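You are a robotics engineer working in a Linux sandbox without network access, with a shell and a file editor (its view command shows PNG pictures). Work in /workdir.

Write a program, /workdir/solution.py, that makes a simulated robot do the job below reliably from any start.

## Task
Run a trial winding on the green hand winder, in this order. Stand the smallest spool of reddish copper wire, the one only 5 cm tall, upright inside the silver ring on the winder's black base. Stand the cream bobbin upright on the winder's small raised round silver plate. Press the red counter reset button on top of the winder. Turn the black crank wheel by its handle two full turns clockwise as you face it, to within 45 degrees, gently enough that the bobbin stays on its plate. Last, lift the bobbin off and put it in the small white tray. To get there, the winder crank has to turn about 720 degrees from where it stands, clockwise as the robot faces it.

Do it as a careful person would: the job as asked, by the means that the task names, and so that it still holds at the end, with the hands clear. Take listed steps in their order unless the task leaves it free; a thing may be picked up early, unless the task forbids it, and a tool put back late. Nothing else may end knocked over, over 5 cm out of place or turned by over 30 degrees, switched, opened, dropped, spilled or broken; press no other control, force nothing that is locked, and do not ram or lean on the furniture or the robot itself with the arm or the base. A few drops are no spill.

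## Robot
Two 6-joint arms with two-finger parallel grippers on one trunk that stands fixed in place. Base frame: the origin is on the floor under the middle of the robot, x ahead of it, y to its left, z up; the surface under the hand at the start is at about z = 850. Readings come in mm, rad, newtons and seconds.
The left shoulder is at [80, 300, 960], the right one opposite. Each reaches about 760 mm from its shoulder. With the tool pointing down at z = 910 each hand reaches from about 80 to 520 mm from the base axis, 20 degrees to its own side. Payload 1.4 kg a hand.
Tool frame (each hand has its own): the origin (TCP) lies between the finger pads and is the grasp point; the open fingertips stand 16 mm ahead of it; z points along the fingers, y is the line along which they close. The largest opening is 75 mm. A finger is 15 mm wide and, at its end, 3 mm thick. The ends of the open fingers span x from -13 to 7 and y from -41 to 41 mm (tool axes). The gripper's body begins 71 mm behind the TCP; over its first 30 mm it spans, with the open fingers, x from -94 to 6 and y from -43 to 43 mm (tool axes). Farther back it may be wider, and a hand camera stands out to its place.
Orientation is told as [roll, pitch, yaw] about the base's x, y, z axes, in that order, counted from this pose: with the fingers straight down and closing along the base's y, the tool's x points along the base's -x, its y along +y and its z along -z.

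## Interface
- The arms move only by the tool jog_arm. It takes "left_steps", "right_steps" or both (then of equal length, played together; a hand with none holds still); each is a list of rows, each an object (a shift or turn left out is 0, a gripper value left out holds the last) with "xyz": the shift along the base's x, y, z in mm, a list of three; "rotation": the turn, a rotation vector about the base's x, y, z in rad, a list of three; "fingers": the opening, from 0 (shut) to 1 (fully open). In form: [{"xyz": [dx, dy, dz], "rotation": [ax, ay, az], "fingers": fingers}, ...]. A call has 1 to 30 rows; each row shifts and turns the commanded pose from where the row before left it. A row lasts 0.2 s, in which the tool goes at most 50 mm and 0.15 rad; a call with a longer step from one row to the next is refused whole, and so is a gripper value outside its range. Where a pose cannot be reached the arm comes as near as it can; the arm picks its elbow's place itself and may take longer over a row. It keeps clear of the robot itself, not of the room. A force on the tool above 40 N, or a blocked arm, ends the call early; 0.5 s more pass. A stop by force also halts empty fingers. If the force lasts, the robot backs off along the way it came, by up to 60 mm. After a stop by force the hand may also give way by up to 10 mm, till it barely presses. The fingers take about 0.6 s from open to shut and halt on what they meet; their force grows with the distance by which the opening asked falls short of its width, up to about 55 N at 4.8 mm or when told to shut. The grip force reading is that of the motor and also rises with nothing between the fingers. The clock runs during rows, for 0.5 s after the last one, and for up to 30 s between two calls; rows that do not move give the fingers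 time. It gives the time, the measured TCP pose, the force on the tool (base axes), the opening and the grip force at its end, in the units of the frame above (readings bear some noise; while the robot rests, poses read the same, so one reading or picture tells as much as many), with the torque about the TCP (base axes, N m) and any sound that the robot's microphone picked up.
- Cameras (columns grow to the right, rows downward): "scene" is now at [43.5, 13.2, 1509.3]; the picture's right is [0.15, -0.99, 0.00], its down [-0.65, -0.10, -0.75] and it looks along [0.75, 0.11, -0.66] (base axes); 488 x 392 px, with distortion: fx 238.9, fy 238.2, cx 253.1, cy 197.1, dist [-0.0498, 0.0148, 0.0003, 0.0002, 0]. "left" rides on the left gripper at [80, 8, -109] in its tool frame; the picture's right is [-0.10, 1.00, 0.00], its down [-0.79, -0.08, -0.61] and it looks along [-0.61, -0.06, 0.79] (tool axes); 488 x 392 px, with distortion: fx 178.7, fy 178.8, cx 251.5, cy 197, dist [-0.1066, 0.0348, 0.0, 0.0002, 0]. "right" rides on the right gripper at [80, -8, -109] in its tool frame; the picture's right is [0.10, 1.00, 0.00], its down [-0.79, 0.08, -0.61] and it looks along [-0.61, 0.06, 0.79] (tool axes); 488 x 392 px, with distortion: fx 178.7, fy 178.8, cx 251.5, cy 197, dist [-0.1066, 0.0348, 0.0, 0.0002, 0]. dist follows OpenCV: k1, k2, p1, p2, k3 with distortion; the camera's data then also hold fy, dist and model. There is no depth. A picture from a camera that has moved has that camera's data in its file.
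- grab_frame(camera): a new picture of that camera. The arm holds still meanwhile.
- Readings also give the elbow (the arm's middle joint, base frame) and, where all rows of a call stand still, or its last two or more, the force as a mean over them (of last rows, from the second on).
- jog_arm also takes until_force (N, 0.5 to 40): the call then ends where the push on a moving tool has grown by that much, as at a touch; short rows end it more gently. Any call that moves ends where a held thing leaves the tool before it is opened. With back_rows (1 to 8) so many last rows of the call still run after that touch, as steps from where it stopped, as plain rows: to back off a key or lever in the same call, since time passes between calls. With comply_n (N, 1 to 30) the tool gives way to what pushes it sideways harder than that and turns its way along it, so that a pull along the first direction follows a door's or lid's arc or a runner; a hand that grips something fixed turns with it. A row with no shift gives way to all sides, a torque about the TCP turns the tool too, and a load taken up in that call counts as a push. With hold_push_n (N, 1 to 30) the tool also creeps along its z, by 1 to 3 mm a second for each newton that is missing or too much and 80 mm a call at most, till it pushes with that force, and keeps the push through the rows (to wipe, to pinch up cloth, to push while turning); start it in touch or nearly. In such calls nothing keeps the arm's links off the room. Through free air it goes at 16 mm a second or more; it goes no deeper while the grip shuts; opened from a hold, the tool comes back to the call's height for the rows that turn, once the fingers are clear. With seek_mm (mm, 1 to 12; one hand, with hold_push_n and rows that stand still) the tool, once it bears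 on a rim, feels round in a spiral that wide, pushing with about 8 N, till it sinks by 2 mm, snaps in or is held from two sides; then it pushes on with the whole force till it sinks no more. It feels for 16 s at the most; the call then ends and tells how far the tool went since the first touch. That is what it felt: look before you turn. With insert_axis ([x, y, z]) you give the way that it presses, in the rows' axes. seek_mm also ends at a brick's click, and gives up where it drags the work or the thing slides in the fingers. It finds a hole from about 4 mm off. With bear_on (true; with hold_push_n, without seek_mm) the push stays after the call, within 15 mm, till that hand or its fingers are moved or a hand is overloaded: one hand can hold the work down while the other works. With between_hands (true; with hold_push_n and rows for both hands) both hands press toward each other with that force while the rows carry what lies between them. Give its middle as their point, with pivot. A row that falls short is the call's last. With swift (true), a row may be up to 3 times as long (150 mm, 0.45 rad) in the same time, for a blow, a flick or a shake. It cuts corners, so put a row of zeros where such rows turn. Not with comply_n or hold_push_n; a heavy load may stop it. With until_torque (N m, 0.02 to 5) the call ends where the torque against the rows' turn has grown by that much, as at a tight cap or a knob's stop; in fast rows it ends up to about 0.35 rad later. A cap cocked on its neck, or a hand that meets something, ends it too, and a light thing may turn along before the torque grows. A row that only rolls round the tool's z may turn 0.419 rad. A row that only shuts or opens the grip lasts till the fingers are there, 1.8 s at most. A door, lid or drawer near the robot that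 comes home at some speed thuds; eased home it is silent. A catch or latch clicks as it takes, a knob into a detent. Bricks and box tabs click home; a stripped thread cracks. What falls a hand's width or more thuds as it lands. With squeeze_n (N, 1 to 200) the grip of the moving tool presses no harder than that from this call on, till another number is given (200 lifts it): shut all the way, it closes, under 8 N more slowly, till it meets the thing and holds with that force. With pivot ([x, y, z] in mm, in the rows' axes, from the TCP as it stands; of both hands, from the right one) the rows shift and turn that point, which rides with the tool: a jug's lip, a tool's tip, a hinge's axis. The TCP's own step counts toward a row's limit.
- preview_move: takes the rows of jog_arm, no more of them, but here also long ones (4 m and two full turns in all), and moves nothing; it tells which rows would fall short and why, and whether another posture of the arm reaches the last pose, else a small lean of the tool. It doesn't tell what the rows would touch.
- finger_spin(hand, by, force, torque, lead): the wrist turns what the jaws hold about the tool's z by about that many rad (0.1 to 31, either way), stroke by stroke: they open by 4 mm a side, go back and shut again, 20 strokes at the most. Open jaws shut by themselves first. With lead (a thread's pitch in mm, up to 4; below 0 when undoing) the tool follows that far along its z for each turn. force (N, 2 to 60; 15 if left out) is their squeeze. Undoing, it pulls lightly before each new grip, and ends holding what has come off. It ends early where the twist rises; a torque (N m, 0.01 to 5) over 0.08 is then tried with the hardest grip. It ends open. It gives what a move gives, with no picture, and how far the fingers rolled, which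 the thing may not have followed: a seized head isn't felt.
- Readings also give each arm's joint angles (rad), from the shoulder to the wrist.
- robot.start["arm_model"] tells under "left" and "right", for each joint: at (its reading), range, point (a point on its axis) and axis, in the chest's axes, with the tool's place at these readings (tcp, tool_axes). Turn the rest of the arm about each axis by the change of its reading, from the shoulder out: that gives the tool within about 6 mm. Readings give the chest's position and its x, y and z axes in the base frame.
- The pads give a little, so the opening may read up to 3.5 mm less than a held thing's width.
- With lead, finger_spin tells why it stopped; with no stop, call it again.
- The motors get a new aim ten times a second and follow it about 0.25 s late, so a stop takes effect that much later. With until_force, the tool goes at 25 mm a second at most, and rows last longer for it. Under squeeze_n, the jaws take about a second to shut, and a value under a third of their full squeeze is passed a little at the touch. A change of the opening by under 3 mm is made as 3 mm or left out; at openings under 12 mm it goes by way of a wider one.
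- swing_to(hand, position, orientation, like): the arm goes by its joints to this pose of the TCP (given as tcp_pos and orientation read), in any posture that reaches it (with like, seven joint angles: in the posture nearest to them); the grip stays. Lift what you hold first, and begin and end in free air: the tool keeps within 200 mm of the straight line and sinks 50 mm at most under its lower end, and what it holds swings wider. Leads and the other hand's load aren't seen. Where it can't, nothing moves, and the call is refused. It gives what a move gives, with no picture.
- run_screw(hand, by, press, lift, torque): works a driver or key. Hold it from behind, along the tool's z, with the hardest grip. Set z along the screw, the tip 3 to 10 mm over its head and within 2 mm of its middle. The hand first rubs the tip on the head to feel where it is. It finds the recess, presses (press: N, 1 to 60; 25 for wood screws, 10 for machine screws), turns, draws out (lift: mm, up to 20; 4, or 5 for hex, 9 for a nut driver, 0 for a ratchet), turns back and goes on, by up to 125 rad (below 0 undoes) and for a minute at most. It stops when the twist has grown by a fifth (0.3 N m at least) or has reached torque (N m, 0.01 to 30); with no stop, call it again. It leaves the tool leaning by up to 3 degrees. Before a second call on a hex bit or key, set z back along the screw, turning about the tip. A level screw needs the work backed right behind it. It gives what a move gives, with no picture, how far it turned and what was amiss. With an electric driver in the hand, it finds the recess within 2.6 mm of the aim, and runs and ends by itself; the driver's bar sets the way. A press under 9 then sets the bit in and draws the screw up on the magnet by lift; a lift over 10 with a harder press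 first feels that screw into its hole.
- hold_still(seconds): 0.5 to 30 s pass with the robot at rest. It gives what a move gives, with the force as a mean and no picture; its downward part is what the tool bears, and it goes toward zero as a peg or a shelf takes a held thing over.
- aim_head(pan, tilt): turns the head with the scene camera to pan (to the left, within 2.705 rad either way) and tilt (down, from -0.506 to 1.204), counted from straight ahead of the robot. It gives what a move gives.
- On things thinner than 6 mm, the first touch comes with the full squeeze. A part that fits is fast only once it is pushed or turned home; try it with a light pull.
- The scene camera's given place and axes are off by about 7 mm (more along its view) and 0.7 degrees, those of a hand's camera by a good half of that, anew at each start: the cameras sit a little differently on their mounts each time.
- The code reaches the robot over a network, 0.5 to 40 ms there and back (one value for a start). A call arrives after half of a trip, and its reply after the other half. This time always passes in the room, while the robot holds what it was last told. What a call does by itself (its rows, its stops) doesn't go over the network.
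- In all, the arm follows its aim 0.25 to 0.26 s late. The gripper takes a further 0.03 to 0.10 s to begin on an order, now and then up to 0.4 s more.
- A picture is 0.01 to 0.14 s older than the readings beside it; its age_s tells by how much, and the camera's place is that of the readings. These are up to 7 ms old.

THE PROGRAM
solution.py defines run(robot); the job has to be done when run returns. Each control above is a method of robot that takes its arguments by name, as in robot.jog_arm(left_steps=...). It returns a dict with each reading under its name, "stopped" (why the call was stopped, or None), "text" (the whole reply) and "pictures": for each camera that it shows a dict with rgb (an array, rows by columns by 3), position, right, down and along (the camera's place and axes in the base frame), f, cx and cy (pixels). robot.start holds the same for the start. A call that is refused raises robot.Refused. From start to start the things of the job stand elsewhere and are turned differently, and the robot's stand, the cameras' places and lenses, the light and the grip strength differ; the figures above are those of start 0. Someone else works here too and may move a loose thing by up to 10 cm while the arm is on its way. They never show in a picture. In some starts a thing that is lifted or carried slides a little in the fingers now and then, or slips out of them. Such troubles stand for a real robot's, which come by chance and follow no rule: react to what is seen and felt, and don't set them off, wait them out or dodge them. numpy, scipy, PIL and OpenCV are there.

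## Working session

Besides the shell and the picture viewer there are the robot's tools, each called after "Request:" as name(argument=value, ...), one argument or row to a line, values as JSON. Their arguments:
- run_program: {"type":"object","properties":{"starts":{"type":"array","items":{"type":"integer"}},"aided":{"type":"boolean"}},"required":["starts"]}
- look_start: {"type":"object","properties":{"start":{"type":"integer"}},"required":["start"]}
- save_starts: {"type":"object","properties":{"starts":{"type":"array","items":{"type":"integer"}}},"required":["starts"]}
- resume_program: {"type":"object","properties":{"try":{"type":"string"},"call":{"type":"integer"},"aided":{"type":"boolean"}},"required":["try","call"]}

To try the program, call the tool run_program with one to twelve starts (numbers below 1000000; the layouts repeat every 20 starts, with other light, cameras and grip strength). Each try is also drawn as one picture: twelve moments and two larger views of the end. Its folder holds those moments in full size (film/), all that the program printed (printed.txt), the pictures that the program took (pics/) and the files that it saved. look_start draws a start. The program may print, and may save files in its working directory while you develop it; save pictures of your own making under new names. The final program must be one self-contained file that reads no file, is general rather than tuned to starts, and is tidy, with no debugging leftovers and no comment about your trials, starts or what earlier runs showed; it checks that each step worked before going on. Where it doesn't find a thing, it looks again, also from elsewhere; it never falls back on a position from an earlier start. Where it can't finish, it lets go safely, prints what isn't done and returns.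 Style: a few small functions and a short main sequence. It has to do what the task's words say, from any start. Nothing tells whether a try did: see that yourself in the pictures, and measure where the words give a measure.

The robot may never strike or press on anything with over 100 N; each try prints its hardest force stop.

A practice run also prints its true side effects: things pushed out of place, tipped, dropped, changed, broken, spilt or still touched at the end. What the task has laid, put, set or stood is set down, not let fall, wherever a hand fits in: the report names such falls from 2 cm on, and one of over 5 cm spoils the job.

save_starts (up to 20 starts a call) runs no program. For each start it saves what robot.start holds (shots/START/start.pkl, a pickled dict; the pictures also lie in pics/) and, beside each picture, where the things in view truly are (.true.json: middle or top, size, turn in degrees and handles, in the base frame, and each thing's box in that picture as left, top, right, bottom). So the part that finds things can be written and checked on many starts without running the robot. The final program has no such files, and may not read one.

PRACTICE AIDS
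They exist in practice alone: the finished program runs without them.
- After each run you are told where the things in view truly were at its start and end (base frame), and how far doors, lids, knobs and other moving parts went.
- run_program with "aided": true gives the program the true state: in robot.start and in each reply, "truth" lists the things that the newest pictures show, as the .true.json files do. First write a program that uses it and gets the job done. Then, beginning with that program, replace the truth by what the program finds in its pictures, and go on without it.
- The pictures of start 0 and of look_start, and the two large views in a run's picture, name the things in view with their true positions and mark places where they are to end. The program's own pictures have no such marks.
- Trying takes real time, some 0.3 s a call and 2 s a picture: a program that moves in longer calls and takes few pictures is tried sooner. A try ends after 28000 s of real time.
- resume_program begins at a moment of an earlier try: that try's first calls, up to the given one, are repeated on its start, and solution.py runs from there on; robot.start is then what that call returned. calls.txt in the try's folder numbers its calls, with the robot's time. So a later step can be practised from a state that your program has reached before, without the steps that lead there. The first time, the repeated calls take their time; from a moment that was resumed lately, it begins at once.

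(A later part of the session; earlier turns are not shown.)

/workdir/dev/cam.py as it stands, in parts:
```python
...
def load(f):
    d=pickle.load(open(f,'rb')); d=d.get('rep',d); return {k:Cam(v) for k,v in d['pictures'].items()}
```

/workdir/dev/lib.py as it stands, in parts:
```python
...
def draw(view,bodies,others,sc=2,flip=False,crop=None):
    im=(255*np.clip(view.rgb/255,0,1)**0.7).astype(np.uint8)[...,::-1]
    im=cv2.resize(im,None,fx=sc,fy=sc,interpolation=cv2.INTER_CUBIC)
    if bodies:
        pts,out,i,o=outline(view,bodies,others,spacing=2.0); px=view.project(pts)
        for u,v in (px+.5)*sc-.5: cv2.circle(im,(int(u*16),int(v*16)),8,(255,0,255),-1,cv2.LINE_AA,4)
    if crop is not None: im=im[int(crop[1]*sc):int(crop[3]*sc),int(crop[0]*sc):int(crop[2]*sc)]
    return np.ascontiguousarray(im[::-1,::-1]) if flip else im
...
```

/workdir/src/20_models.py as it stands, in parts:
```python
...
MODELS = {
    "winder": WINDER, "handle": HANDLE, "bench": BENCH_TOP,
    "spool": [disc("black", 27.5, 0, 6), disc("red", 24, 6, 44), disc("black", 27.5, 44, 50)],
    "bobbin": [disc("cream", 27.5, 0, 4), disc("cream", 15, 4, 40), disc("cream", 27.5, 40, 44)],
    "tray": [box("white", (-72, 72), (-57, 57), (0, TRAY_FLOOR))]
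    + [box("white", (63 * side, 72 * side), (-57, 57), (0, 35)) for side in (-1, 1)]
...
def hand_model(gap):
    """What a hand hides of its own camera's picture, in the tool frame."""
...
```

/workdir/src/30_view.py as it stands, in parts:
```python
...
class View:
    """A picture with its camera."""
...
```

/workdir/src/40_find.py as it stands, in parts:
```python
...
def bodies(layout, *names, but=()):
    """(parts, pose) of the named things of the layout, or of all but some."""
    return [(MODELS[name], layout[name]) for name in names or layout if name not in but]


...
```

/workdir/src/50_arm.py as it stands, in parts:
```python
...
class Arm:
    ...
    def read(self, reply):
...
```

```bash
cd /workdir; cat src/10_head.py src/20_models.py src/30_view.py
```

```text
"""Run a trial winding on the green hand winder.

Things are found by fitting the outlines of simple solid models to the pictures. The head camera
gives the layout; a hand's own camera guides each grasp and set-down, because the arms' readings
are a few degrees off. Lengths are in mm, poses are 4 x 4 matrices in the base frame.
"""
import copy
import itertools

import cv2
import numpy as np
from scipy.ndimage import gaussian_filter1d, map_coordinates
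from scipy.spatial import ConvexHull
from scipy.spatial.transform import Rotation

X, Y, Z = np.eye(3)
BENCH = 850.0


# ---------------------------------------------------------------- poses

def pose(place=(0, 0, 0), turn=(0, 0, 0)):
    """The pose with this place and this rotation vector (degrees)."""
    result = np.eye(4)
    result[:3, :3] = Rotation.from_rotvec(np.radians(np.asarray(turn, float))).as_matrix()
    result[:3, 3] = place
    return result


def apply(frame, points):
    return np.asarray(points, float) @ frame[:3, :3].T + frame[:3, 3]


def inverse(frame):
    return np.linalg.inv(frame)


def turn_of(frame):
    return np.degrees(Rotation.from_matrix(frame[:3, :3]).as_rotvec())


def unit(vectors):
    return vectors / np.maximum(np.linalg.norm(vectors, axis=-1, keepdims=True), 1e-9)


# ---------------------------------------------------------------- models

COLOURS = {"wall": (195, 195, 195), "wood": (160, 118, 68), "green": (68, 92, 70),
           "black": (32, 32, 34), "silver": (170, 170, 172), "cream": (205, 200, 172),
           "red": (105, 24, 14), "white": (190, 190, 186), "hidden": (0, 0, 0)}


class Solid:
    """A convex, evenly coloured part, given by its corners."""

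    def __init__(self, colour, corners):
        hull = ConvexHull(np.array(corners, float))
        self.colour = list(COLOURS).index(colour)
        self.planes, face = np.unique(hull.equations.round(6) + 0.0, axis=0, return_inverse=True)
        edges = [(np.delete(hull.simplices[i], k), (face[i], face[j]))
                 for i, row in enumerate(hull.neighbors) for k, j in enumerate(row)
                 if i < j and face[i] != face[j]]
        self.ends = hull.points[np.array([edge[0] for edge in edges])]
        self.faces = np.array([edge[1] for edge in edges])
        self.middle = hull.points.mean(0)

    def outline(self, eye):
        """End points of the edges that bound the part as seen from eye."""
        facing = self.planes[:, :3] @ eye + self.planes[:, 3] > 0
        return self.ends[facing[self.faces[:, 0]] != facing[self.faces[:, 1]]]

    def depth(self, eye, rays):
        """How far each ray from eye goes till it meets the part."""
        slope = rays @ self.planes[:, :3].T
        reach = -(self.planes[:, :3] @ eye + self.planes[:, 3]) / np.where(slope == 0, 1e-12, slope)
        enter = np.where(slope < 0, reach, 0).max(1)
        leave = np.where(slope >= 0, reach, np.inf).min(1)
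        return np.where(enter < leave, enter, np.inf)

    def distance(self, points):
        """A lower bound of each point's distance from the part; below 0 inside."""
        return (points @ self.planes[:, :3].T + self.planes[:, 3]).max(-1)


def box(colour, xs, ys, zs, bevel=0.0):
    """A box; the bevel takes off its upright and upper edges."""
    corners = np.array(list(itertools.product(xs, ys, zs)), float)
    inward = bevel * np.sign(corners.mean(0) - corners)
    inward[:, 2] = np.minimum(inward[:, 2], 0)
    return Solid(colour, np.vstack([corners + inward * (1 - axis) for axis in (X, Y, Z)]))


def rod(colour, start, end, radius, sides=32):
    axis = unit(np.subtract(end, start, dtype=float))
    across = unit(np.cross(axis, Y))
    angles = np.linspace(0, 2 * np.pi, sides, endpoint=False)[:, None]
    circle = radius * (np.cos(angles) * across + np.sin(angles) * np.cross(axis, across))
    return Solid(colour, np.vstack([circle + start, circle + end]))


def disc(colour, radius, low, high, at=(0, 0)):
    return rod(colour, (*at[:2], low), (*at[:2], high), radius)


# The winder's frame lies on the bench under the middle of the housing's front, x to the back.
RING, PLATE, BUTTON = np.array([90, -335, 12.0]), np.array([80, -170, 62.0]), np.array([50, -55, 201.0])
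HUB, CRANK_RADIUS, HANDLE_RADIUS = np.array([0, 0, 95.0]), 55.0, 9.0
WINDER = [box("black", (-9, 189), (-419, 99), (0, 12)),
          box("green", (0, 160), (-90, 90), (12, 190), bevel=12),
          box("green", (35, 127), (-220, -85), (12, 50), bevel=5),
          disc("silver", 36.5, 54, 66.5, PLATE),
          disc("silver", 64, 23, 24, RING), disc("black", 55, 12, 24.1, RING),
          rod("black", HUB - 29.5 * X, HUB - 18 * X, 67),
          disc("red", 7.5, 192, 201, BUTTON),
          disc("hidden", 6, 12, 135, (150, -245))]
HANDLE = [rod("black", HUB - CRANK_RADIUS * Y - 94 * X, HUB - CRANK_RADIUS * Y - 29 * X, HANDLE_RADIUS, 16)]
BENCH_TOP = [box("wood", (-320, 370), (-1500, 620), (-30, 0))]

# Loose things have their frame in the middle of their underside.
FLANGE_RADIUS, TRAY_FLOOR = 27.5, 8.0
HEIGHTS = {"spool": 50.0, "bobbin": 44.0, "tray": 35.0}
MODELS = {
    "winder": WINDER, "handle": HANDLE, "bench": BENCH_TOP,
    "spool": [disc("black", 27.5, 0, 6), disc("red", 24, 6, 44), disc("black", 27.5, 44, 50)],
    "bobbin": [disc("cream", 27.5, 0, 4), disc("cream", 15, 4, 40), disc("cream", 27.5, 40, 44)],
    "tray": [box("white", (-72, 72), (-57, 57), (0, TRAY_FLOOR))]
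    + [box("white", (63 * side, 72 * side), (-57, 57), (0, 35)) for side in (-1, 1)]
    + [box("white", (-72, 72), (48 * side, 57 * side), (0, 35)) for side in (-1, 1)]}


def hand_model(gap):
    """What a hand hides of its own camera's picture, in the tool frame."""
    finger = [(-14, -2, 19), (11, -2, 19), (-14, 5, 19), (11, 5, 19), (17, -2, -75), (17, 30, -75),
              (17, 30, -55), (-90, -2, -75), (-90, 30, -75)]
    return ([box("hidden", (-97, 20), (-50, 50), (-200, -62))]
            + [Solid("hidden", (np.array(finger) + gap / 2 * Y) * [1, side, 1]) for side in (-1, 1)])


# ---------------------------------------------------------------- pictures

def features(rgb):
    """Brightness and two colour differences."""
    return np.asarray(rgb, np.float32) @ np.array([[1 / 3, 2, 1], [1 / 3, -2, 1], [1 / 3, 0, -2]], np.float32)


def balanced(rgb):
    """The picture with its pale grey areas made neutral and of the wall's brightness."""
    rgb = rgb.astype(np.float32)
    high, low = rgb.max(2), rgb.min(2)
    pale = rgb[(low > 0.72 * high) & (high > 110) & (high < 252)]
    if len(pale) < 500:
        return rgb
    grey = np.median(pale, axis=0)
    gains = 1 + (grey.mean() / grey - 1) * np.clip((255 - low[..., None]) / 30, 0, 1)
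    return rgb * gains.astype(np.float32) * np.float32(np.sqrt(COLOURS["wall"][0] / grey.mean()))


class View:
    """A picture with its camera."""

    def __init__(self, picture):
        self.rgb = balanced(picture["rgb"])
        self.image = cv2.GaussianBlur(features(self.rgb), (0, 0), 0.5)
        left, _, right = np.linalg.svd(np.array([picture[k] for k in ("right", "down", "along")]).T)
        self.pose = pose(picture["position"])
        self.pose[:3, :3] = left @ right
        self.focal = np.array([picture["f"], picture.get("fy", picture["f"])])
        self.centre = np.array([picture["cx"], picture["cy"]])
        self.dist = np.array(picture.get("dist", np.zeros(5)), float)

    @property
    def eye(self):
        return self.pose[:3, 3]

    def project(self, points):
        local = (points - self.eye) @ self.pose[:3, :3]
        flat = local[..., :2] / np.maximum(local[..., 2:], 1.0)
        square = np.minimum((flat ** 2).sum(-1, keepdims=True), 9.0)
        k1, k2, p1, p2, k3 = self.dist
        skew = np.array([p2, p1])
        gain = 1 + square * (k1 + square * (k2 + square * k3)) + 2 * (flat @ skew)[..., None]
        return (flat * gain + square * skew) * self.focal + self.centre

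    def rays(self, pixels):
        flat = ((np.asarray(pixels, float) - self.centre) / self.focal).reshape(-1, 1, 2)
        flat = cv2.undistortPointsIter(flat, np.eye(3), self.dist, None, None, (3, 30, 1e-7))[:, 0]
        return unit(np.c_[flat, np.ones(len(flat))]) @ self.pose[:3, :3].T

    def at_height(self, pixels, height):
        rays = self.rays(pixels)
        return self.eye + rays * ((height - self.eye[2]) / np.minimum(rays[:, 2:], -1e-3))

    def shows(self, pixels, margin=3):
        return ((pixels > margin) & (pixels < np.array(self.rgb.shape[1::-1]) - 1 - margin)).all(-1)

    def sample(self, pixels):
        where = [pixels[..., 1], pixels[..., 0]]
        return np.stack([map_coordinates(self.image[..., c], where, order=1, mode="nearest")
                         for c in range(3)], -1)


SHADES = features(list(COLOURS.values()))


def cast(eye, rays, bodies):
    """Distance and colour number of what each ray meets first; bodies are (parts, pose) pairs."""
    nearest, colour = np.full(len(rays), np.inf), np.zeros(len(rays), int)
    for parts, frame in bodies:
        local_eye, local_rays = apply(inverse(frame), eye), rays @ frame[:3, :3]
        for part in parts:
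            depth = part.depth(local_eye, local_rays)
            colour[depth < nearest] = part.colour
            nearest = np.minimum(nearest, depth)
    return nearest, colour


def outline(view, bodies, others, spacing=2.5):
    """Points on the visible outlines of bodies, outward steps of one pixel, and the colours on both sides."""
    ends, middles = [], []
    for parts, frame in bodies:
        for part in parts:
            ends.append(apply(frame, part.outline(apply(inverse(frame), view.eye))))
            middles.append(np.tile(apply(frame, part.middle), (len(ends[-1]), 1)))
    ends, middles = np.concatenate(ends), np.concatenate(middles)
    sights = unit(ends - view.eye)
    run = np.r_[0, np.cumsum(np.linalg.norm(sights[:, 0] - sights[:, 1], axis=1) * view.focal[0] + 1e-6)]
    edge, share = np.divmod(np.interp(np.arange(0.5, run[-1], spacing), run, np.arange(len(run))), 1)
    edge = edge.astype(int)
    along = ends[edge, 1] - ends[edge, 0]
    points = ends[edge, 0] + share[:, None] * along
    distance = np.linalg.norm(points - view.eye, axis=1)
    out = unit(np.cross(points - view.eye, along))
    out *= (np.sign(((points - middles[edge]) * out).sum(1)) * distance / view.focal[0])[:, None]
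    scene = bodies + others
    depth, inner = cast(view.eye, unit(points - 0.2 * out - view.eye), scene)
    _, outer = cast(view.eye, unit(points + 1.2 * out - view.eye), scene)
    hidden = list(COLOURS).index("hidden")
    keep = ((depth > distance - 6) & (inner != outer) & (inner != hidden) & (outer != hidden)
            & ((points - view.eye) @ view.pose[:3, 2] > 20) & view.shows(view.project(points)))
    return points[keep], out[keep], SHADES[inner[keep]], SHADES[outer[keep]]


def likeness(step, expected):
    """From 0 to 1: how well a change of colour across an edge matches the expected one."""
    size = np.linalg.norm(expected, axis=-1)
    along = (step * expected).sum(-1) / size
    aligned = np.clip(along / (np.linalg.norm(step, axis=-1) + 6), 0, 1)
    return aligned ** 2 * np.tanh(np.maximum(along, 0) / (0.3 * size + 8))


def edge_offsets(view, pixels, normals, expected, reach):
    """For each outline point: how far along its normal the picture's edge lies, and how clear it is."""
    offsets = np.arange(-reach - 1, reach + 1.1, 0.5)
    profile = view.sample(pixels[:, None] + offsets[:, None] * normals[:, None])
    step = -5 * gaussian_filter1d(profile, 1.2, axis=1, order=1, mode="nearest")
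    strength = (step * unit(expected)[:, None]).sum(-1)
    peak = (strength[:, 1:-1] >= strength[:, :-2]) & (strength[:, 1:-1] > strength[:, 2:])
    merit = peak * likeness(step, expected[:, None])[:, 1:-1] / (1 + (offsets[1:-1] / (reach + 1)) ** 2)
    rows, best = np.arange(len(pixels)), merit.argmax(1) + 1
    before, top, after = (strength[rows, best + k] for k in (-1, 0, 1))
    fine = np.clip(0.5 * (after - before) / np.maximum(2 * top - before - after, 1e-6), -0.5, 0.5)
    return offsets[best] + 0.5 * fine, merit[rows, best - 1]


def freedoms(centre, shift, turn):
    """Ways in which a body may be off, as twists of the likely size: shifts (mm), turns about centre (degrees)."""
    shifts = [np.r_[size * axis, 0, 0, 0] for size, axis in zip(np.broadcast_to(shift, 3), (X, Y, Z))]
    turns = [np.r_[np.cross(centre, size * axis), size * axis]
             for size, axis in zip(np.radians(np.broadcast_to(turn, 3)), (X, Y, Z))]
    return np.array(shifts + turns)


def twisted(twist):
    """The rigid motion that a twist (shift of the origin, rotation vector in rad) generates."""
    shift, turn = twist[:3], twist[3:]
    return pose(shift + np.cross(turn, shift) / 2 + np.cross(turn, np.cross(turn, shift)) / 6, np.degrees(turn))


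def best_shift(view, pixels, normals, expected, reach):
    """The shift of the whole outline in the picture, up to reach pixels, that fits best."""
    span = np.arange(-reach, reach + 1, 2.0)
    shifts = np.array([s for s in itertools.product(span, span) if np.hypot(*s) <= reach + 1])
    few = slice(None, None, 1 + len(pixels) // 150)
    spots = pixels[few] + shifts[:, None]
    step = view.sample(spots - 2 * normals[few]) - view.sample(spots + 2 * normals[few])
    merit = likeness(step, expected[few]).mean(1) * (1 - 0.15 * (shifts ** 2).sum(1) / reach ** 2)
    return shifts[merit.argmax()]


def fit(view, bodies, others, free, search=0, reaches=(7, 5, 4, 3, 2, 2, 1.5)):
    """Move bodies within the freedoms till their outlines lie on the picture's edges.

    Gives the motion, the share of the outline that was found (0 to 1) and its length in pixels.
    """
    amounts, score, length = np.zeros(len(free)), 0.0, 0.0
    for reach in ((0,) if search else ()) + tuple(reaches):
        motion = twisted(amounts @ free)
        points, out, inner, outer = outline(view, [(parts, motion @ frame) for parts, frame in bodies], others)
        if len(points) < 8:
            return np.eye(4), 0.0, 0.0
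        pixels = view.project(points)
        along = unit(view.project(points + 0.2 * np.cross(unit(points - view.eye), out)) - pixels)
        normals = along[:, ::-1] * [1, -1]
        normals *= np.sign(((view.project(points + out) - pixels) * normals).sum(1))[:, None]
        if reach:
            offset, clear = edge_offsets(view, pixels, normals, inner - outer, reach)
        else:
            offset, clear = normals @ best_shift(view, pixels, normals, inner - outer, search), np.ones(len(pixels))
        slope = np.array([((view.project(points + 0.01 * (way[:3] + np.cross(way[3:], points))) - pixels)
                           * normals).sum(1) * 100 for way in free]).T
        change, tolerance = np.zeros(len(free)), 0.35 * (reach or search)
        for _ in range(4):
            weight = clear / (1 + ((offset - slope @ change) / tolerance) ** 2) / (4 * tolerance ** 2)
            change = np.linalg.solve(slope.T * weight @ slope + np.eye(len(free)), slope.T * weight @ offset - amounts)
        amounts += change
        score = float(np.mean(clear * np.exp(-0.5 * (offset - slope @ change) ** 2)))
        length = 2.5 * len(points)
    return twisted(amounts @ free), score, length
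```

```bash
cd /workdir; cat src/40_find.py src/50_arm.py src/60_plan.py
```

```text
# ---------------------------------------------------------------- finding things

def bodies(layout, *names, but=()):
    """(parts, pose) of the named things of the layout, or of all but some."""
    return [(MODELS[name], layout[name]) for name in names or layout if name not in but]


def flat(frame, height):
    """The upright pose at this height that is nearest to frame."""
    return pose((*frame[:2, 3], height), Z * np.degrees(np.arctan2(frame[1, 0], frame[0, 0])))


def patches(view, colour, height, radii):
    """Places, taken at this height, of the patches of a colour whose half width lies within radii."""
    red, green, blue = np.moveaxis(cv2.GaussianBlur(view.rgb, (0, 0), 0.7), 2, 0)
    high, low = np.maximum(red, np.maximum(green, blue)), np.minimum(red, np.minimum(green, blue))
    mask = {"green": (green > 1.06 * red + 1) & (green > 1.05 * blue + 1) & (green > 25) & (green < 190),
            "red": red > 1.25 * (green + blue) + 15,
            "pale": (low > 0.77 * high) & (high > 90)}[colour]
    inside = cv2.GaussianBlur(cv2.distanceTransform(mask.astype(np.uint8), cv2.DIST_L2, 5), (0, 0), 1.0)
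    rows, columns = np.nonzero((inside > 0.8) & (inside == cv2.dilate(inside, np.ones((9, 9)))))
    if not len(rows):
        return []
    places = view.at_height(np.c_[columns, rows], height)
    radius = inside[rows, columns] * np.linalg.norm(places - view.eye, axis=1) / view.focal[0]
    keep = (radius > radii[0]) & (radius < radii[1]) & (np.abs(places[:, :2] - [600, 0]) < [330, 700]).all(1)
    return places[keep][np.argsort(-radius[keep])][:14]


def find_winder(view):
    """The winder's pose from a head picture, or None."""
    best, best_score = None, 0.33
    for place, yaw in itertools.product(patches(view, "green", BENCH + 185, (20, 120))[:4], (0, -15, 15)):
        frame = pose((*place[:2], BENCH), yaw * Z) @ pose((-70, 0, 0))
        for search in (16, 6):
            motion, score, _ = fit(view, [(WINDER, frame)], [(BENCH_TOP, frame)],
                                   freedoms(frame[:3, 3], (25, 25, 6), (1, 1, 8)), search)
            frame = flat(motion @ frame, BENCH)
        if score > best_score:
            best, best_score = frame, score
        if best_score > 0.5:
            break
    return best


def rest_height(layout, place, name):
    """The height of what lies under this place."""
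    winder, tray = apply(inverse(layout["winder"]), place), layout.get("tray")
    if name == "tray":
        return BENCH
    if tray is not None and (np.abs(apply(inverse(tray), place)[:2]) < [63, 48]).all():
        return BENCH + TRAY_FLOOR
    if np.linalg.norm((winder - PLATE)[:2]) < 30:
        return BENCH + PLATE[2]
    if np.linalg.norm((winder - RING)[:2]) < 55:
        return BENCH + RING[2]
    return 2000 - cast(np.r_[place[:2], 2000], -Z[None], [(WINDER[:3], layout["winder"])])[0].clip(0, 2000 - BENCH)[0]


def middle(name, frame):
    return apply(frame, HEIGHTS[name] / 2 * Z)


def lean(frame):
    """Degrees between a thing's axis and the vertical."""
    return np.degrees(np.arccos(min(abs(frame[2, 2]), 1.0)))


def refit(view, layout, name, frame, others, shift, turn, search):
    """Pose, score and outline length of a loose thing, fitted from a guess."""
    motion, score, length = fit(view, [(MODELS[name], frame)], bodies(layout, but=[name]) + others,
                                freedoms(middle(name, frame), shift, turn), search)
    return motion @ frame, score, length


def guesses(view, layout, name, lying):
    """Poses in which the thing might be, from the patches of its colour."""
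    colour, level, radii = {"spool": ("red", 25, (3, 26)), "bobbin": ("pale", 40, (7, 34)),
                            "tray": ("pale", 15, (22, 75))}[name]
    for place in patches(view, colour, BENCH + level, radii):
        for _ in range(2):
            floor = rest_height(layout, place, name)
            place = view.at_height(view.project(place[None]), floor + level)[0]
        if name == "spool":
            place = place + 15 * unit((place - view.eye) * [1, 1, 0])
        for yaw in range(0, 180, 30) if lying or name == "tray" else (0,):
            frame = pose((*place[:2], floor), yaw * Z)
            yield frame @ pose((-HEIGHTS[name] / 2, 0, FLANGE_RADIUS), 90 * Y) if lying else frame


def find(view, layout, name, others=(), lying=False):
    """The best pose of a loose thing anywhere on the bench, and its score."""
    best = None, 0.0
    turn = (0.3, 0.3, 15 if lying or name == "tray" else 0)
    for frame in guesses(view, layout, name, lying):
        size = view.focal[0] / np.linalg.norm(frame[:3, 3] - view.eye)
        frame, score, length = refit(view, layout, name, frame, list(others), (15, 15, 1), turn, round(22 * size))
        score *= min(1.0, length / (size * (350 if name == "tray" else 130)))
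        if score > best[1]:
            best = frame, score
    return best


# ---------------------------------------------------------------- arms

FULL_GAP = 75.0
FINGERTIPS = np.array([(7.5, -38.5, 15.5), (7.5, 38.5, 15.5)])
FINGERS_DOWN = pose(turn=180 * Y)
TURNING = [0, 1, 3, 4, 5, 6]
JOINT_PLAY = np.array([3, 11, 8, 7, 3, 2]) / 1000       # rad by which a moving joint trails its aim
JOINT_DOUBT = np.radians([0.5, 0.5, 0.7, 2.0, 2.0, 2.0])  # likely error of a joint's reading


class Trouble(Exception):
    """A step did not go as it should."""


def aimed(place, yaw, tilt):
    """A tool pose with level jaws whose fingers lean by tilt from straight down toward yaw."""
    return pose(place, yaw * Z) @ pose(turn=-tilt * Y) @ FINGERS_DOWN


def between(start, end, step):
    """Poses from start (left out) to end, at most step mm and a matching turn apart."""
    shift, turn = (end - start)[:3, 3], turn_of(end @ inverse(start))
    count = int(max(np.linalg.norm(shift) / step, np.linalg.norm(turn) / (0.2 * step))) + 1
    return [pose(start[:3, 3] + share * shift, share * turn) @ pose(turn=turn_of(start))
            for share in np.arange(1, count + 1) / count]


def difference(frame, origin):
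    """Shift (mm) and rotation vector (rad) from origin to frame."""
    return np.r_[(frame - origin)[:3, 3], np.radians(turn_of(frame @ inverse(origin)))]


class Arm:
    """One arm. Its poses are true ones: the readings, corrected by what its camera has seen."""

    def __init__(self, robot, side):
        self.robot, self.side = robot, side
        self.outward = 1 if side == "left" else -1
        model, chest = robot.start["arm_model"][side], pose(robot.start["chest position"])
        chest[:3, :3] = np.array(robot.start["chest axes"]).T
        self.zero, self.limits = np.array(model["at"])[TURNING], np.array(model["range"])[TURNING]
        self.points = apply(chest, model["point"])[TURNING]
        self.axes = unit(np.array(model["axis"])[TURNING] @ chest[:3, :3].T)
        self.home = pose(apply(chest, model["tcp"]))
        self.home[:3, :3] = Rotation.from_matrix(chest[:3, :3] @ np.array(model["tool_axes"]).T).as_matrix()
        self.bias, self.offset, self.heading = np.zeros(6), np.zeros(3), np.zeros(6)
        self.mount, self.load = None, None
        self.read(robot.start)

    def chain(self, joints):
        """The tool's pose, and a point and the direction of each joint's axis."""
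        frame, points, axes = np.eye(4), [], []
        for point, axis, turn in zip(self.points, self.axes, joints - self.zero):
            points.append(apply(frame, point))
            axes.append(frame[:3, :3] @ axis)
            swing = np.eye(4)
            swing[:3, :3] = cv2.Rodrigues(axis * turn)[0]
            swing[:3, 3] = point - swing[:3, :3] @ point
            frame = frame @ swing
        return frame @ self.home, np.array(points), np.array(axes)

    def invert(self, target, joints):
        """Joint angles near the given ones for a pose of the chain, or None."""
        for _ in range(25):
            frame, points, axes = self.chain(joints)
            error = difference(target, frame) * [1, 1, 1, 200, 200, 200]
            if np.abs(error).max() < 0.02:
                return joints
            slope = np.c_[np.cross(axes, frame[:3, 3] - points), 200 * axes]
            change = np.linalg.solve(slope @ slope.T + 4 * np.eye(6), slope @ error)
            joints = joints + change / max(1.0, np.abs(change).max() / 0.4)
            joints[2] = max(joints[2], 0.3)
        return None

    def solve(self, target, spare=0.0):
        """The joint readings at which the tool is truly at target; None if it is out of easy reach."""
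        yaw = self.outward * np.radians(self.bearing(target[:3, 3]))
        joints = self.invert(pose(-self.offset) @ target, np.array([-yaw, 0.6, 1.4, 0, np.pi / 2, 0]))
        if joints is None:
            return None
        joints = joints - self.bias
        room = np.minimum(joints - self.limits[:, 0], self.limits[:, 1] - joints)
        return joints if room.min() > 0.02 + spare / 3 and joints[2] > 0.45 + spare else None

    def bearing(self, place):
        """Yaw in degrees from the shoulder to a place."""
        return np.degrees(np.arctan2(*(place - self.points[0])[1::-1]))

    def read(self, reply):
        read = {key[len(self.side) + 1:]: value for key, value in reply.items() if key.startswith(self.side)}
        self.reading = pose(read["tcp_pos"], np.degrees(Rotation.from_euler("xyz", read["orientation"]).as_rotvec()))
        self.reading = self.reading @ FINGERS_DOWN
        self.gap, self.force = read["finger_gap"], np.array(read["force"])
        joints = np.array(read["joint angles"])[TURNING]
        exact = self.invert(self.reading, joints)
        self.joints = joints if exact is None else exact
        return reply

    @property
    def tool(self):
        return pose(self.offset) @ self.chain(self.joints + self.bias)[0]

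    def jog(self, rows, **options):
        """Send rows; gives why the call stopped early, or None."""
        for first in range(0, len(rows), 30):
            reply = self.read(self.robot.jog_arm(**{self.side + "_steps": rows[first:first + 30]}, **options))
            if reply["stopped"]:
                self.heading = np.zeros(6)
                return reply["stopped"]
        return None

    def follow(self, path, **options):
        """Go through the poses, a row each. A joint that turns back is first given its play."""
        mark, rows = self.joints, []
        last = self.chain(self.joints + self.heading * JOINT_PLAY)[0]
        for target in path:
            joints = self.solve(target, spare=-0.05)
            if joints is None:
                raise Trouble(f"the {self.side} hand can't reach {target[:3, 3].round()}")
            moved = np.abs(joints - mark) > JOINT_PLAY / 3
            self.heading, mark = np.where(moved, np.sign(joints - mark), self.heading), np.where(moved, joints, mark)
            aim = self.chain(joints + self.heading * JOINT_PLAY)[0]
            step = difference(aim, last)
            count = int(max(np.linalg.norm(step[:3]) / 48, np.linalg.norm(step[3:]) / 0.14)) + 1
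            rows += [{"xyz": (step[:3] / count).tolist(), "rotation": (step[3:] / count).tolist()}] * count
            last = aim
        return self.jog(rows, **options)

    def move(self, *targets, step=20):
        """Go straight from pose to pose; anything that stops the move is trouble."""
        ends = (self.tool,) + targets
        stopped = self.follow([frame for a, b in zip(ends, targets) for frame in between(a, b, step)])
        if stopped:
            raise Trouble(stopped)

    def settle(self, target, within=(1.5, 1.5, 2.5), step=6):
        """Move to target and take out what the joints' friction leaves."""
        for _ in range(5):
            if (np.abs((target - self.tool)[:3, 3]) < within).all():
                return
            self.move(target, step=step)

    def grip(self, gap, **options):
        self.jog([{"fingers": float(np.clip(gap / FULL_GAP, 0, 1))}], **options)

    def links(self):
        """The arm as it hides things from the head camera."""
        _, points, _ = self.chain(self.joints)
        spine = [points[1], points[2], points[3], self.reading[:3, 3]]
        return [([rod("hidden", a, b, 55, 8) for a, b in zip(spine, spine[1:])], np.eye(4))]

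    def in_view(self):
        """The hand and its load, as they hide things from its own camera."""
        held = [(MODELS[self.load[0]], self.tool @ self.load[1])] if self.load else []
        return [(hand_model(self.gap), self.tool)] + held

    def picture(self):
        view = View(self.robot.grab_frame(camera=self.side)["pictures"][self.side])
        if self.mount is None:
            self.mount = inverse(self.reading) @ view.pose
        view.pose = self.tool @ self.mount
        return view

    def look(self, layout, search=14, doubt=0.6):
        """Take a picture and correct the tool's pose by where the winder shows in it."""
        view = self.picture()
        _, points, axes = self.chain(self.joints + self.bias)
        joints = np.c_[np.cross(points + self.offset, axes), axes]
        free = doubt * np.vstack([JOINT_DOUBT[:, None] * joints, np.diag([8, 8, 4, 0, 0, 0])[:3]])
        motion, view.score, length = fit(view, bodies(layout, "winder"),
                                         bodies(layout, but=["winder"]) + self.in_view(), free, search)
        if view.score < 0.25 or length < 150:
            view.score = 0.0
            return view
        true = inverse(motion) @ self.tool
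        for _ in range(2):
            error = difference(true, self.tool)
            amounts = np.linalg.pinv(free.T) @ np.r_[error[:3] - np.cross(error[3:], true[:3, 3]), error[3:]]
            self.bias += doubt * JOINT_DOUBT * amounts[:6]
            self.offset += doubt * np.array([8, 8, 4]) * amounts[6:]
        view.pose = self.tool @ self.mount
        return view

    def check_mount(self):
        """Set the camera's place on the hand by the open fingertips, seen against the wall."""
        view = self.picture()
        view.pose = self.mount
        rays = view.rays([fingertip(view, guess) for guess in view.project(FINGERTIPS)])
        across = np.eye(3) - rays[:, :, None] * rays[:, None, :]
        eye = np.linalg.solve(across.sum(0), np.einsum("nij,nj->i", across, FINGERTIPS))
        if np.linalg.norm(eye - view.eye) > 16:
            return False
        self.mount = pose(eye - view.eye) @ self.mount
        return True


def fingertip(view, guess):
    """The pixel of the dark finger's point near guess; the fingers point up in a hand's picture."""
    column, row = np.round(guess).astype(int) - [14, 16]
    patch = cv2.resize(view.image[row:row + 33, column:column + 29, 0], None, fx=4, fy=4)
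    dark = patch < (np.percentile(patch, 3) + np.median(patch[:24])) / 2
    labels = cv2.connectedComponents(dark.astype(np.uint8))[1]
    rows, columns = np.nonzero(labels == np.bincount(labels[-1][dark[-1]], minlength=1).argmax())
    return (np.array([columns[rows < rows.min() + 6].mean(), rows.min()]) + 0.5) / 4 - 0.5 + [column, row]


# ---------------------------------------------------------------- planning

def hand_balls(arm, gap):
    """Balls (x, y, z, radius) that fill the hand, its camera and its load, in the tool frame."""
    finger = [(5, 2, 13, 3), (-8, 2, 8, 3), (3, 4, -8, 5), (-18, 4, -8, 5), (2, 7, -28, 8), (-30, 7, -30, 8),
              (2, 13, -52, 12), (3, 15, -68, 13), (-40, 15, -62, 13), (-80, 15, -72, 13)]
    balls = [(x, side * (y + gap / 2), z, r) for x, y, z, r in finger for side in (-1, 1)]
    balls += [(x, y, -86, 16) for x in (-80, -40, -2) for y in (-30, 0, 30)]
    balls += [(-44, 0, -130, 32), (-44, 0, -170, 34), (-80, 0, -170, 34), (-44, 0, -240, 42)]
    balls += [(x, 0, -118, 9) for x in (0, 20, 40, 60)] + [(83, 8 * arm.outward, -112, 18)]
    if arm.load:
        name, grasp = arm.load
        rim = [(24 * np.cos(a), 24 * np.sin(a), z) for a in np.arange(12) * np.pi / 6 for z in (3, HEIGHTS[name] - 3)]
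        balls += [(*point, 4) for point in apply(grasp, rim)]
    return np.array(balls, float)


def clearances(arm, tools, obstacles, gap=None):
    """For each tool pose, the least room between the hand and the obstacles."""
    balls = hand_balls(arm, arm.gap if gap is None else gap)
    centres = np.array([apply(tool, balls[:, :3]) for tool in tools])
    room = centres[..., 2] - BENCH
    for parts, frame in obstacles:
        local = apply(inverse(frame), centres)
        for part in parts:
            room = np.minimum(room, part.distance(local))
    return (room - balls[:, 3]).min(1)


def backed(arm, tool, up, back=0.0):
    """The pose raised, and drawn toward the shoulder."""
    return pose(up * Z - back * unit((tool[:3, 3] - arm.points[0]) * [1, 1, 0])) @ tool


def travel(arm, layout, goal, margin=22):
    """Go to goal by the lowest way that keeps clear of everything."""
    start, obstacles = arm.tool, bodies(layout)
    ends = clearances(arm, [start, goal], obstacles)
    lowest = min(start[2, 3], goal[2, 3])
    ways = sorted(itertools.product(range(0, 301, 20), (0, 40, 90), (0, 40, 90)), key=lambda w: 2 * w[0] + w[1] + w[2])
    for wanted in (margin, margin / 2):
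        for rise, first, second in ways:
            corners = [backed(arm, end, max(0, lowest + rise - end[2, 3]), back)
                       for end, back in ((start, first), (goal, second))] + [goal]
            path = [frame for a, b in zip([start] + corners, corners) for frame in between(a, b, 20)]
            places = np.array([frame[:3, 3] for frame in path])
            least = np.min([room - 2 + 0.3 * np.linalg.norm(places - end[:3, 3], axis=1)
                            for room, end in zip(ends, (start, goal))], axis=0)
            if ((clearances(arm, path, obstacles) > np.minimum(least, wanted)).all()
                    and all(arm.solve(frame) is not None for frame in corners + path[::2])):
                arm.move(*corners)
                return
    raise Trouble(f"the {arm.side} hand finds no free way to {goal[:3, 3].round()}")


def choose(arm, options, obstacles, gap, margin, spare=0.25):
    """The first option, a list of tool poses, that is all within reach and clear of the obstacles."""
    for poses in options:
        if (clearances(arm, poses, obstacles, gap).min() > margin
                and all(arm.solve(frame, spare) is not None for frame in poses)):
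            return poses
    return None
```

```bash
cd /workdir; cat dev/dbg.py dev/e4.py dev/lib.py dev/show.py
```

```text
import pickle, os, time
np.set_printoptions(precision=1,suppress=True,linewidth=200)
DBG={'n':0,'truth':{},'t':0}
def _truth(rep):
    if 'time_s' in rep: DBG['t']=rep['time_s']
    for t in rep.get('truth') or []:
        if t['name']=='copper wire spool' and t['size'][2]>70: continue
        DBG['truth'][t['name']]=t
def tr(name):
    t=DBG['truth'].get({'spool':'copper wire spool','bobbin':'coil bobbin','tray':'counting tray','crank':'winder crank','spindle':'winding spindle','button':'counter reset button'}[name])
    return t and {k:t[k] for k in('centre','tilt','now','handles') if k in t}
class Spy:
    def __init__(s,r): s.r=r; s.start=r.start; s.Refused=r.Refused; _truth(r.start)
    def __getattr__(s,k):
        f=getattr(s.r,k)
        def g(**kw):
            rep=f(**kw); DBG['n']+=1; _truth(rep); DBG['rep']=rep
            if k=='grab_frame': DBG['pic']=rep['pictures'][kw['camera']]
            if rep.get('stopped'): print('   [%d] STOP'%DBG['n'],rep['stopped'][:170])
            for key in rep:
                if 'sound' in key or 'heard' in key: print('   [%d] SOUND'%DBG['n'],key,rep[key])
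            return rep
        return g
def yt(T):
    y=T[:3,1]; yaw=np.degrees(np.arctan2(-y[0],y[1])); d=np.array([np.cos(np.radians(yaw)),np.sin(np.radians(yaw)),0])
    return np.array([yaw,np.degrees(np.arctan2(T[:3,2]@d,-T[2,2])),np.degrees(np.arcsin(y[2]))])
def say(*a): print('[%d %.0fs]'%(DBG['n'],DBG['t']),*a)
_look=Arm.look
def look(self,layout,*a,**k):
    before=self.tool; v=_look(self,layout,*a,**k); e=difference(self.tool,before)
    say('look',self.side,'%.2f'%v.score,'tool',self.tool[:3,3],yt(self.tool),'corr',e[:3],np.degrees(e[3:]))
    pickle.dump(dict(pic=DBG['pic'],pose=v.pose,before=before,tool=self.tool,mount=self.mount,layout=dict(layout),gap=self.gap,load=self.load,side=self.side,truth=dict(DBG['truth'])),open('look%03d.pkl'%DBG['n'],'wb'))
    return v
Arm.look=look
_move=Arm.move
def move(self,*t,**k):
    _move(self,*t,**k)
    if DBG.get('moves',1): say('  move',self.side,t[-1][:3,3],'err',(self.tool-t[-1])[:3,3],'F',self.force,'el %.2f'%self.joints[2])
Arm.move=move
def true_layout():
    T=DBG['truth']; f=lambda t:pose((*t['centre'][:2],850),(0,0,t['yaw'])); W=pose((*T['winder crank']['pivot'][:2],850))
    return dict(winder=W,handle=W,bench=W,bobbin=f(T['coil bobbin']),spool=f(T['copper wire spool']),tray=f(T['counting tray']))
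def calib(arm,L):
    W=L['winder']; spot=apply(W,(-200,-130+110*arm.outward,225))
    yaw=np.degrees(np.arctan2(*(apply(W,(60,-140,0))-spot)[1::-1]))
    travel(arm,L,aimed(spot,(yaw+arm.bearing(spot))/2,58),40)
    m=arm.picture() and arm.mount.copy(); say('mount',arm.check_mount(),(arm.mount-m)[:3,3]); arm.look(L,44,1.5); arm.look(L)
def run(robot):
    robot=Spy(robot); L=true_layout(); A={s:Arm(robot,s) for s in('left','right')}
    for a in A.values():
        a.move(pose(90*Z)@a.tool,aimed((330,490*a.outward,1020),35*a.outward,20))
    a=A['right']; calib(a,L)
    f=L['bobbin']; top=apply(f,39*Z); yaw=a.bearing(top); G=aimed(top,yaw,56)
    print(clearances(a,[G],bodies(L,but=['bobbin'])))
    def see():
        v=a.look(L); f,s,l=refit(v,L,'bobbin',a.tool@a.load[1] if a.load else L['bobbin'],a.in_view()[:1],6,12 if a.load else 2,14)
        if a.load: a.load=('bobbin',inverse(a.tool)@f)
        else: L['bobbin']=f
        say('   bobbin',middle('bobbin',f),'lean %.1f score %.2f'%(lean(f),s),'flange in tool',apply(inverse(a.tool)@f,42*Z),'true',tr('bobbin'))
        return f
    travel(a,L,backed(a,G,55,50)); f=see()
    for up in (25,0):
        G=aimed(apply(f,39*Z),yaw,56); a.settle(pose(up*Z)@G); f=see()
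    a.grip(0,squeeze_n=10); say('gap',a.gap,DBG['rep']['right_grasp_force']); f=see()
    a.load=('bobbin',inverse(a.tool)@L.pop('bobbin')); a.move(pose(35*Z)@a.tool,step=8); see()
    plate=apply(L['winder'],PLATE); yaw=a.bearing(plate)
    def goal(up):
        T=aimed((0,0,0),yaw,77); f=T@a.load[1]; down=-Z+f[:3,2]*f[2,2]; low=f[:3,3]+27.5*unit(down)
        return pose(plate+up*Z-(low-27.5*unit(down*[1,1,0])))@T
    travel(a,L,goal(30)); see()
    a.settle(goal(15)); see()
    a.settle(goal(10)); see()
    a.move(goal(-2),step=3); see()
    a.move(pose(-5*Z)@a.tool,step=2); see()
    a.move(pose(-5*Z)@a.tool,step=2); see()
    a.grip(62); L['bobbin']=a.tool@a.load[1]; a.load=None; a.grip(75)
    L['bobbin']=pose(plate); see()
    a.move(backed(a,a.tool,30,30),step=6); see()
import pickle,os,glob,json,time,sys
for f in sorted(glob.glob('/workdir/src/[1-8]*.py')): exec(compile(open(f).read(),f,'exec'))
np.set_printoptions(precision=1,suppress=True,linewidth=200)
def truth(s):
    T={t['name']:t for t in json.load(open(f'/workdir/shots/{s}/pics/000_scene.true.json'))['things']}
    f=lambda t:pose((*t['centre'][:2],850),(0,0,t['yaw'])); W=pose((*T['winder crank']['pivot'][:2],850))
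    return dict(winder=W,handle=W,bench=W,bobbin=f(T['coil bobbin']),spool=f(T['copper wire spool']),tray=f(T['counting tray']))
def draw(view,bodies,others,sc=2,flip=False,crop=None):
    im=(255*np.clip(view.rgb/255,0,1)**0.7).astype(np.uint8)[...,::-1]
    im=cv2.resize(im,None,fx=sc,fy=sc,interpolation=cv2.INTER_CUBIC)
    if bodies:
        pts,out,i,o=outline(view,bodies,others,spacing=2.0); px=view.project(pts)
        for u,v in (px+.5)*sc-.5: cv2.circle(im,(int(u*16),int(v*16)),8,(255,0,255),-1,cv2.LINE_AA,4)
    if crop is not None: im=im[int(crop[1]*sc):int(crop[3]*sc),int(crop[0]*sc):int(crop[2]*sc)]
    return np.ascontiguousarray(im[::-1,::-1]) if flip else im
def yaw_of(F): return np.degrees(np.arctan2(F[1,0],F[0,0]))
import sys,cv2,numpy as np,os
# show.py out scale cols files...
out,sc,cols=sys.argv[1],float(sys.argv[2]),int(sys.argv[3]); ims=[]
for f in sys.argv[4:]:
    im=cv2.imread(f)
    if 'scene' not in f and 'film' not in f: im=im[::-1,::-1]
    im=(255*(im/255.)**0.7).astype(np.uint8)
    im=cv2.resize(im,(int(488*sc),int(392*sc)),interpolation=cv2.INTER_CUBIC if sc>=1 else cv2.INTER_AREA)
    cv2.putText(im,os.path.basename(f)[:-4],(5,15),0,0.5,(0,0,255),1); ims.append(im)
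while len(ims)%cols: ims.append(np.zeros_like(ims[0]))
cv2.imwrite(out,np.vstack([np.hstack(ims[i:i+cols]) for i in range(0,len(ims),cols)]))
```

```bash
cd /workdir; cat runs/006_start2/printed.txt | cut -c1-230; cat > dev/v1.py <<'E'
exec(open('/workdir/dev/lib.py').read())
ims=[]
for n in sys.argv[2:]:
    d=pickle.load(open(f'/workdir/runs/{sys.argv[1]}/look{int(n):03d}.pkl','rb'))
    v=View(d['pic']); v.pose=d['pose']
    L=d['layout']; held=[(MODELS[d['load'][0]],d['tool']@d['load'][1])] if d['load'] else []
    ims.append(draw(v,bodies(L,but=['bench'])+held,bodies(L,'bench')+[(hand_model(d['gap']),d['tool'])],1.5,True))
while len(ims)%2: ims.append(0*ims[0])
cv2.imwrite('/workdir/dev/a.png',np.vstack([np.hstack(ims[i:i+2]) for i in range(0,len(ims),2)]))
E
python3 dev/v1.py 006_start2 21 24 29 40
```

```text
[1 4s]   move left [ 330.  490. 1020.] err [-1.1  0.6 -1.2] F [2.  0.5 0.1] el 1.60
[2 7s]   move right [ 330. -490. 1020.] err [ 1.4 -0.8 -0.7] F [-5.   3.6 -4.4] el 1.58
[3 13s]   move right [ 450.  -40. 1075.] err [ 0.4 -0.  -1.3] F [-4.4 -2.8 -2.2] el 1.68
[5 13s] mount True [-9.3  1.7  8.4]
[6 13s] look right 0.46 tool [ 448.8  -53.4 1042.5] [24.7 52.4  2. ] corr [ -1.6 -13.4 -31.2] [-1.   5.8 -2.2]
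[7 13s] look right 0.58 tool [ 449.3  -53.9 1042.3] [24.8 52.3  2.1] corr [ 0.5 -0.5 -0.2] [0.  0.  0.1]
[14.8]
[8 16s]   move right [533.9 -21.3 944. ] err [-2.   0.7  1.8] F [-3.7 -2.4 -0.8] el 1.68
[9 16s] look right 0.57 tool [534.6 -19.  947.5] [30.8 56.   0.6] corr [2.7 1.6 1.8] [0.3 0.4 0.2]
[9 16s]    bobbin [575.9   4.2 873.3] lean 0.3 score 0.64 flange in tool [18.6 -1.8 69.5] true {'centre': [577.0, 4.0, 872.0], 'tilt': 0}
[10 18s]   move right [575.8   4.1 915.3] err [2.1 0.3 3.1] F [-5.5 -3.5 -1.4] el 1.48
[11 19s]   move right [575.8   4.1 915.3] err [ 0.3  0.1 -0.6] F [-3.6 -1.9 -0.6] el 1.48
[12 19s] look right 0.52 tool [576.7   3.4 913.6] [30.4 55.9 -0.4] corr [ 0.6 -0.8 -1.1] [-0.3 -0.2 -0.2]
[12 19s]    bobbin [575.5   4.2 872.2] lean 0.3 score 0.64 flange in tool [18.1  1.5 11.5] true {'centre': [577.0, 4.0, 872.0], 'tilt': 0}
[13 21s]   move right [575.5   4.2 889.2] err [-2.  -1.5 -1.5] F [0.6 0.5 2.6] el 1.53
[14 22s]   move right [575.5   4.2 889.2] err [ 0.4 -0.6 -0.1] F [2.9 2.5 2.7] el 1.53
[15 22s] look right 0.51 tool [574.8   3.9 888.5] [30.4 56.  -0.2] corr [-1.1  0.3 -0.6] [-0.1 -0.1 -0. ]
[15 22s]    bobbin [574.7   4.3 872.1] lean 0.5 score 0.59 flange in tool [-3.1  0.6 -1.9] true {'centre': [577.0, 4.0, 872.0], 'tilt': 0}
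[16 24s] gap 54.4 11.2
[17 24s] look right 0.41 tool [574.4   4.3 886.6] [30.6 56.   0.2] corr [0.8 0.5 0.9] [ 0.1 -0.  -0.1]
[17 24s]    bobbin [574.3   6.4 872.3] lean 0.4 score 0.59 flange in tool [-5.4  2.  -2.3] true {'centre': [576.0, 5.0, 872.0], 'tilt': 0}
[18 26s]   move right [574.4   4.3 921.6] err [-0.9  0.6 -2.9] F [-0.3 -1.8 -4.4] el 1.46
[19 26s] look right 0.52 tool [574.1   3.8 916.5] [30.7 55.   0. ] corr [ 0.6 -1.1 -2.2] [-0.   0.1  0. ]
[19 26s]    bobbin [573.5   5.5 902.3] lean 1.0 score 0.68 flange in tool [-5.1  1.9 -2.9] true {'centre': [575.0, 5.0, 902.0], 'tilt': 1}
[20 29s]   move right [716.9  21.8 985.5] err [ 0.9 -0.1 -1. ] F [-14.2  -7.2  -3.5] el 0.81
[21 29s] look right 0.27 tool [718.9  24.5 985.7] [27.3 77.8  0. ] corr [1.1 2.7 1.2] [ 0.4 -0.1  1.3]
[21 29s]    bobbin [724.8  29.8 972.7] lean 21.5 score 0.23 flange in tool [-5.6  1.9 -0.8] true {'centre': [719.0, 27.0, 957.0], 'tilt': 20}
[22 31s]   move right [715.7  20.4 970.4] err [-2.2  3.6 -6.5] F [-5.2 -4.7 -2. ] el 0.89
[23 32s]   move right [715.7  20.4 970.4] err [ 1.1 -1.4 -1.3] F [-4.6 -1.7 -2. ] el 0.88
[24 32s] look right 0.52 tool [720.   21.5 966.4] [26.7 76.3  0.4] corr [ 3.1  2.6 -2.7] [0.1 0.5 0.5]
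[24 32s]    bobbin [725.8  26.9 953.1] lean 19.7 score 0.20 flange in tool [-5.6  1.9 -0.5] true {'centre': [720.0, 24.0, 953.0], 'tilt': 21}
[25 32s]   move right [715.7  20.4 965.4] err [0.3 1.4 4.9] F [10.3  5.1  0.8] el 0.94
[26 33s]   move right [715.7  20.4 965.4] err [-0.1 -1.6 -1.6] F [10.   5.9 -0.8] el 0.97
[27 34s]   move right [715.7  20.4 965.4] err [ 0.3 -0.8  6. ] F [-7.1 -5.3 -1.2] el 0.94
[28 35s]   move right [715.7  20.4 965.4] err [-0.1 -0.2 -0. ] F [-1.1 -0.9  0.2] el 0.96
[29 35s] look right 0.52 tool [718.5  17.8 966.9] [26.  77.3 -0.4] corr [ 2.9 -2.4  1.5] [-0.1 -0.1 -0.4]
[29 35s]    bobbin [724.2  22.6 953.7] lean 20.9 score 0.19 flange in tool [-5.5  1.8 -1.1] true {'centre': [718.0, 19.0, 954.0], 'tilt': 22}
[30 37s]   move right [716.   20.7 953.4] err [ 1.8 -0.4  4.7] F [1.6 0.5 1.2] el 0.99
[31 37s] look right 0.39 tool [718.4  18.8 958.4] [26.3 77.9 -0.1] corr [ 0.6 -1.5  0.3] [ 0.1 -0.  -0.1]
[31 37s]    bobbin [723.9  23.6 945.3] lean 22.1 score 0.16 flange in tool [-5.2  1.7 -1.6] true {'centre': [719.0, 21.0, 945.0], 'tilt': 23}
[32 38s]   move right [718.4  18.8 953.4] err [0.1 0.2 2.4] F [-3.6 -2.7  2.3] el 0.99
[33 38s] look right 0.39 tool [718.1  16.9 956.4] [26.3 77.6 -0.1] corr [-0.4 -2.1  0.5] [-0.3  0.1  0.1]
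[33 38s]    bobbin [723.   21.2 942.9] lean 22.2 score 0.17 flange in tool [-4.6  1.6 -2.4] true {'centre': [719.0, 22.0, 943.0], 'tilt': 23}
[34 39s]   move right [718.1  16.9 951.4] err [0.6 0.8 4.9] F [-0.5 -0.3  3.3] el 0.99
[35 39s] look right 0.40 tool [719.4  18.  956.3] [26.4 77.7 -0.3] corr [ 0.7  0.4 -0. ] [-0.3  0.2  0.1]
[35 39s]    bobbin [723.8  22.  942.8] lean 22.2 score 0.18 flange in tool [-4.5  1.7 -2.9] true {'centre': [720.0, 22.0, 943.0], 'tilt': 23}
[38 41s] look right 0.36 tool [718.5  17.8 951.5] [26.4 77.9  0.5] corr [-0.4 -0.5  0.7] [ 0.7 -0.  -0.1]
[38 41s]    bobbin [732.3  30.3 932. ] lean 0.2 score 0.05 flange in tool [-4.2  5.  17.4] true {'centre': [733.0, 34.0, 934.0], 'tilt': 0}
[39 44s]   move right [691.4   4.8 981.5] err [-0.2 -0.1 -7.1] F [ 6.7  3.1 -0.5] el 1.19
[40 44s] look right 0.41 tool [687.7   6.  972.3] [25.5 76.6 -0. ] corr [-3.6  1.4 -2.1] [-0.4 -0.2 -1. ]
[40 44s]    bobbin [733.2  33.7 934.2] lean 0.9 score 0.20 flange in tool [ 5.4  5.2 55.5] true {'centre': [733.0, 34.0, 934.0], 'tilt': 0}
```

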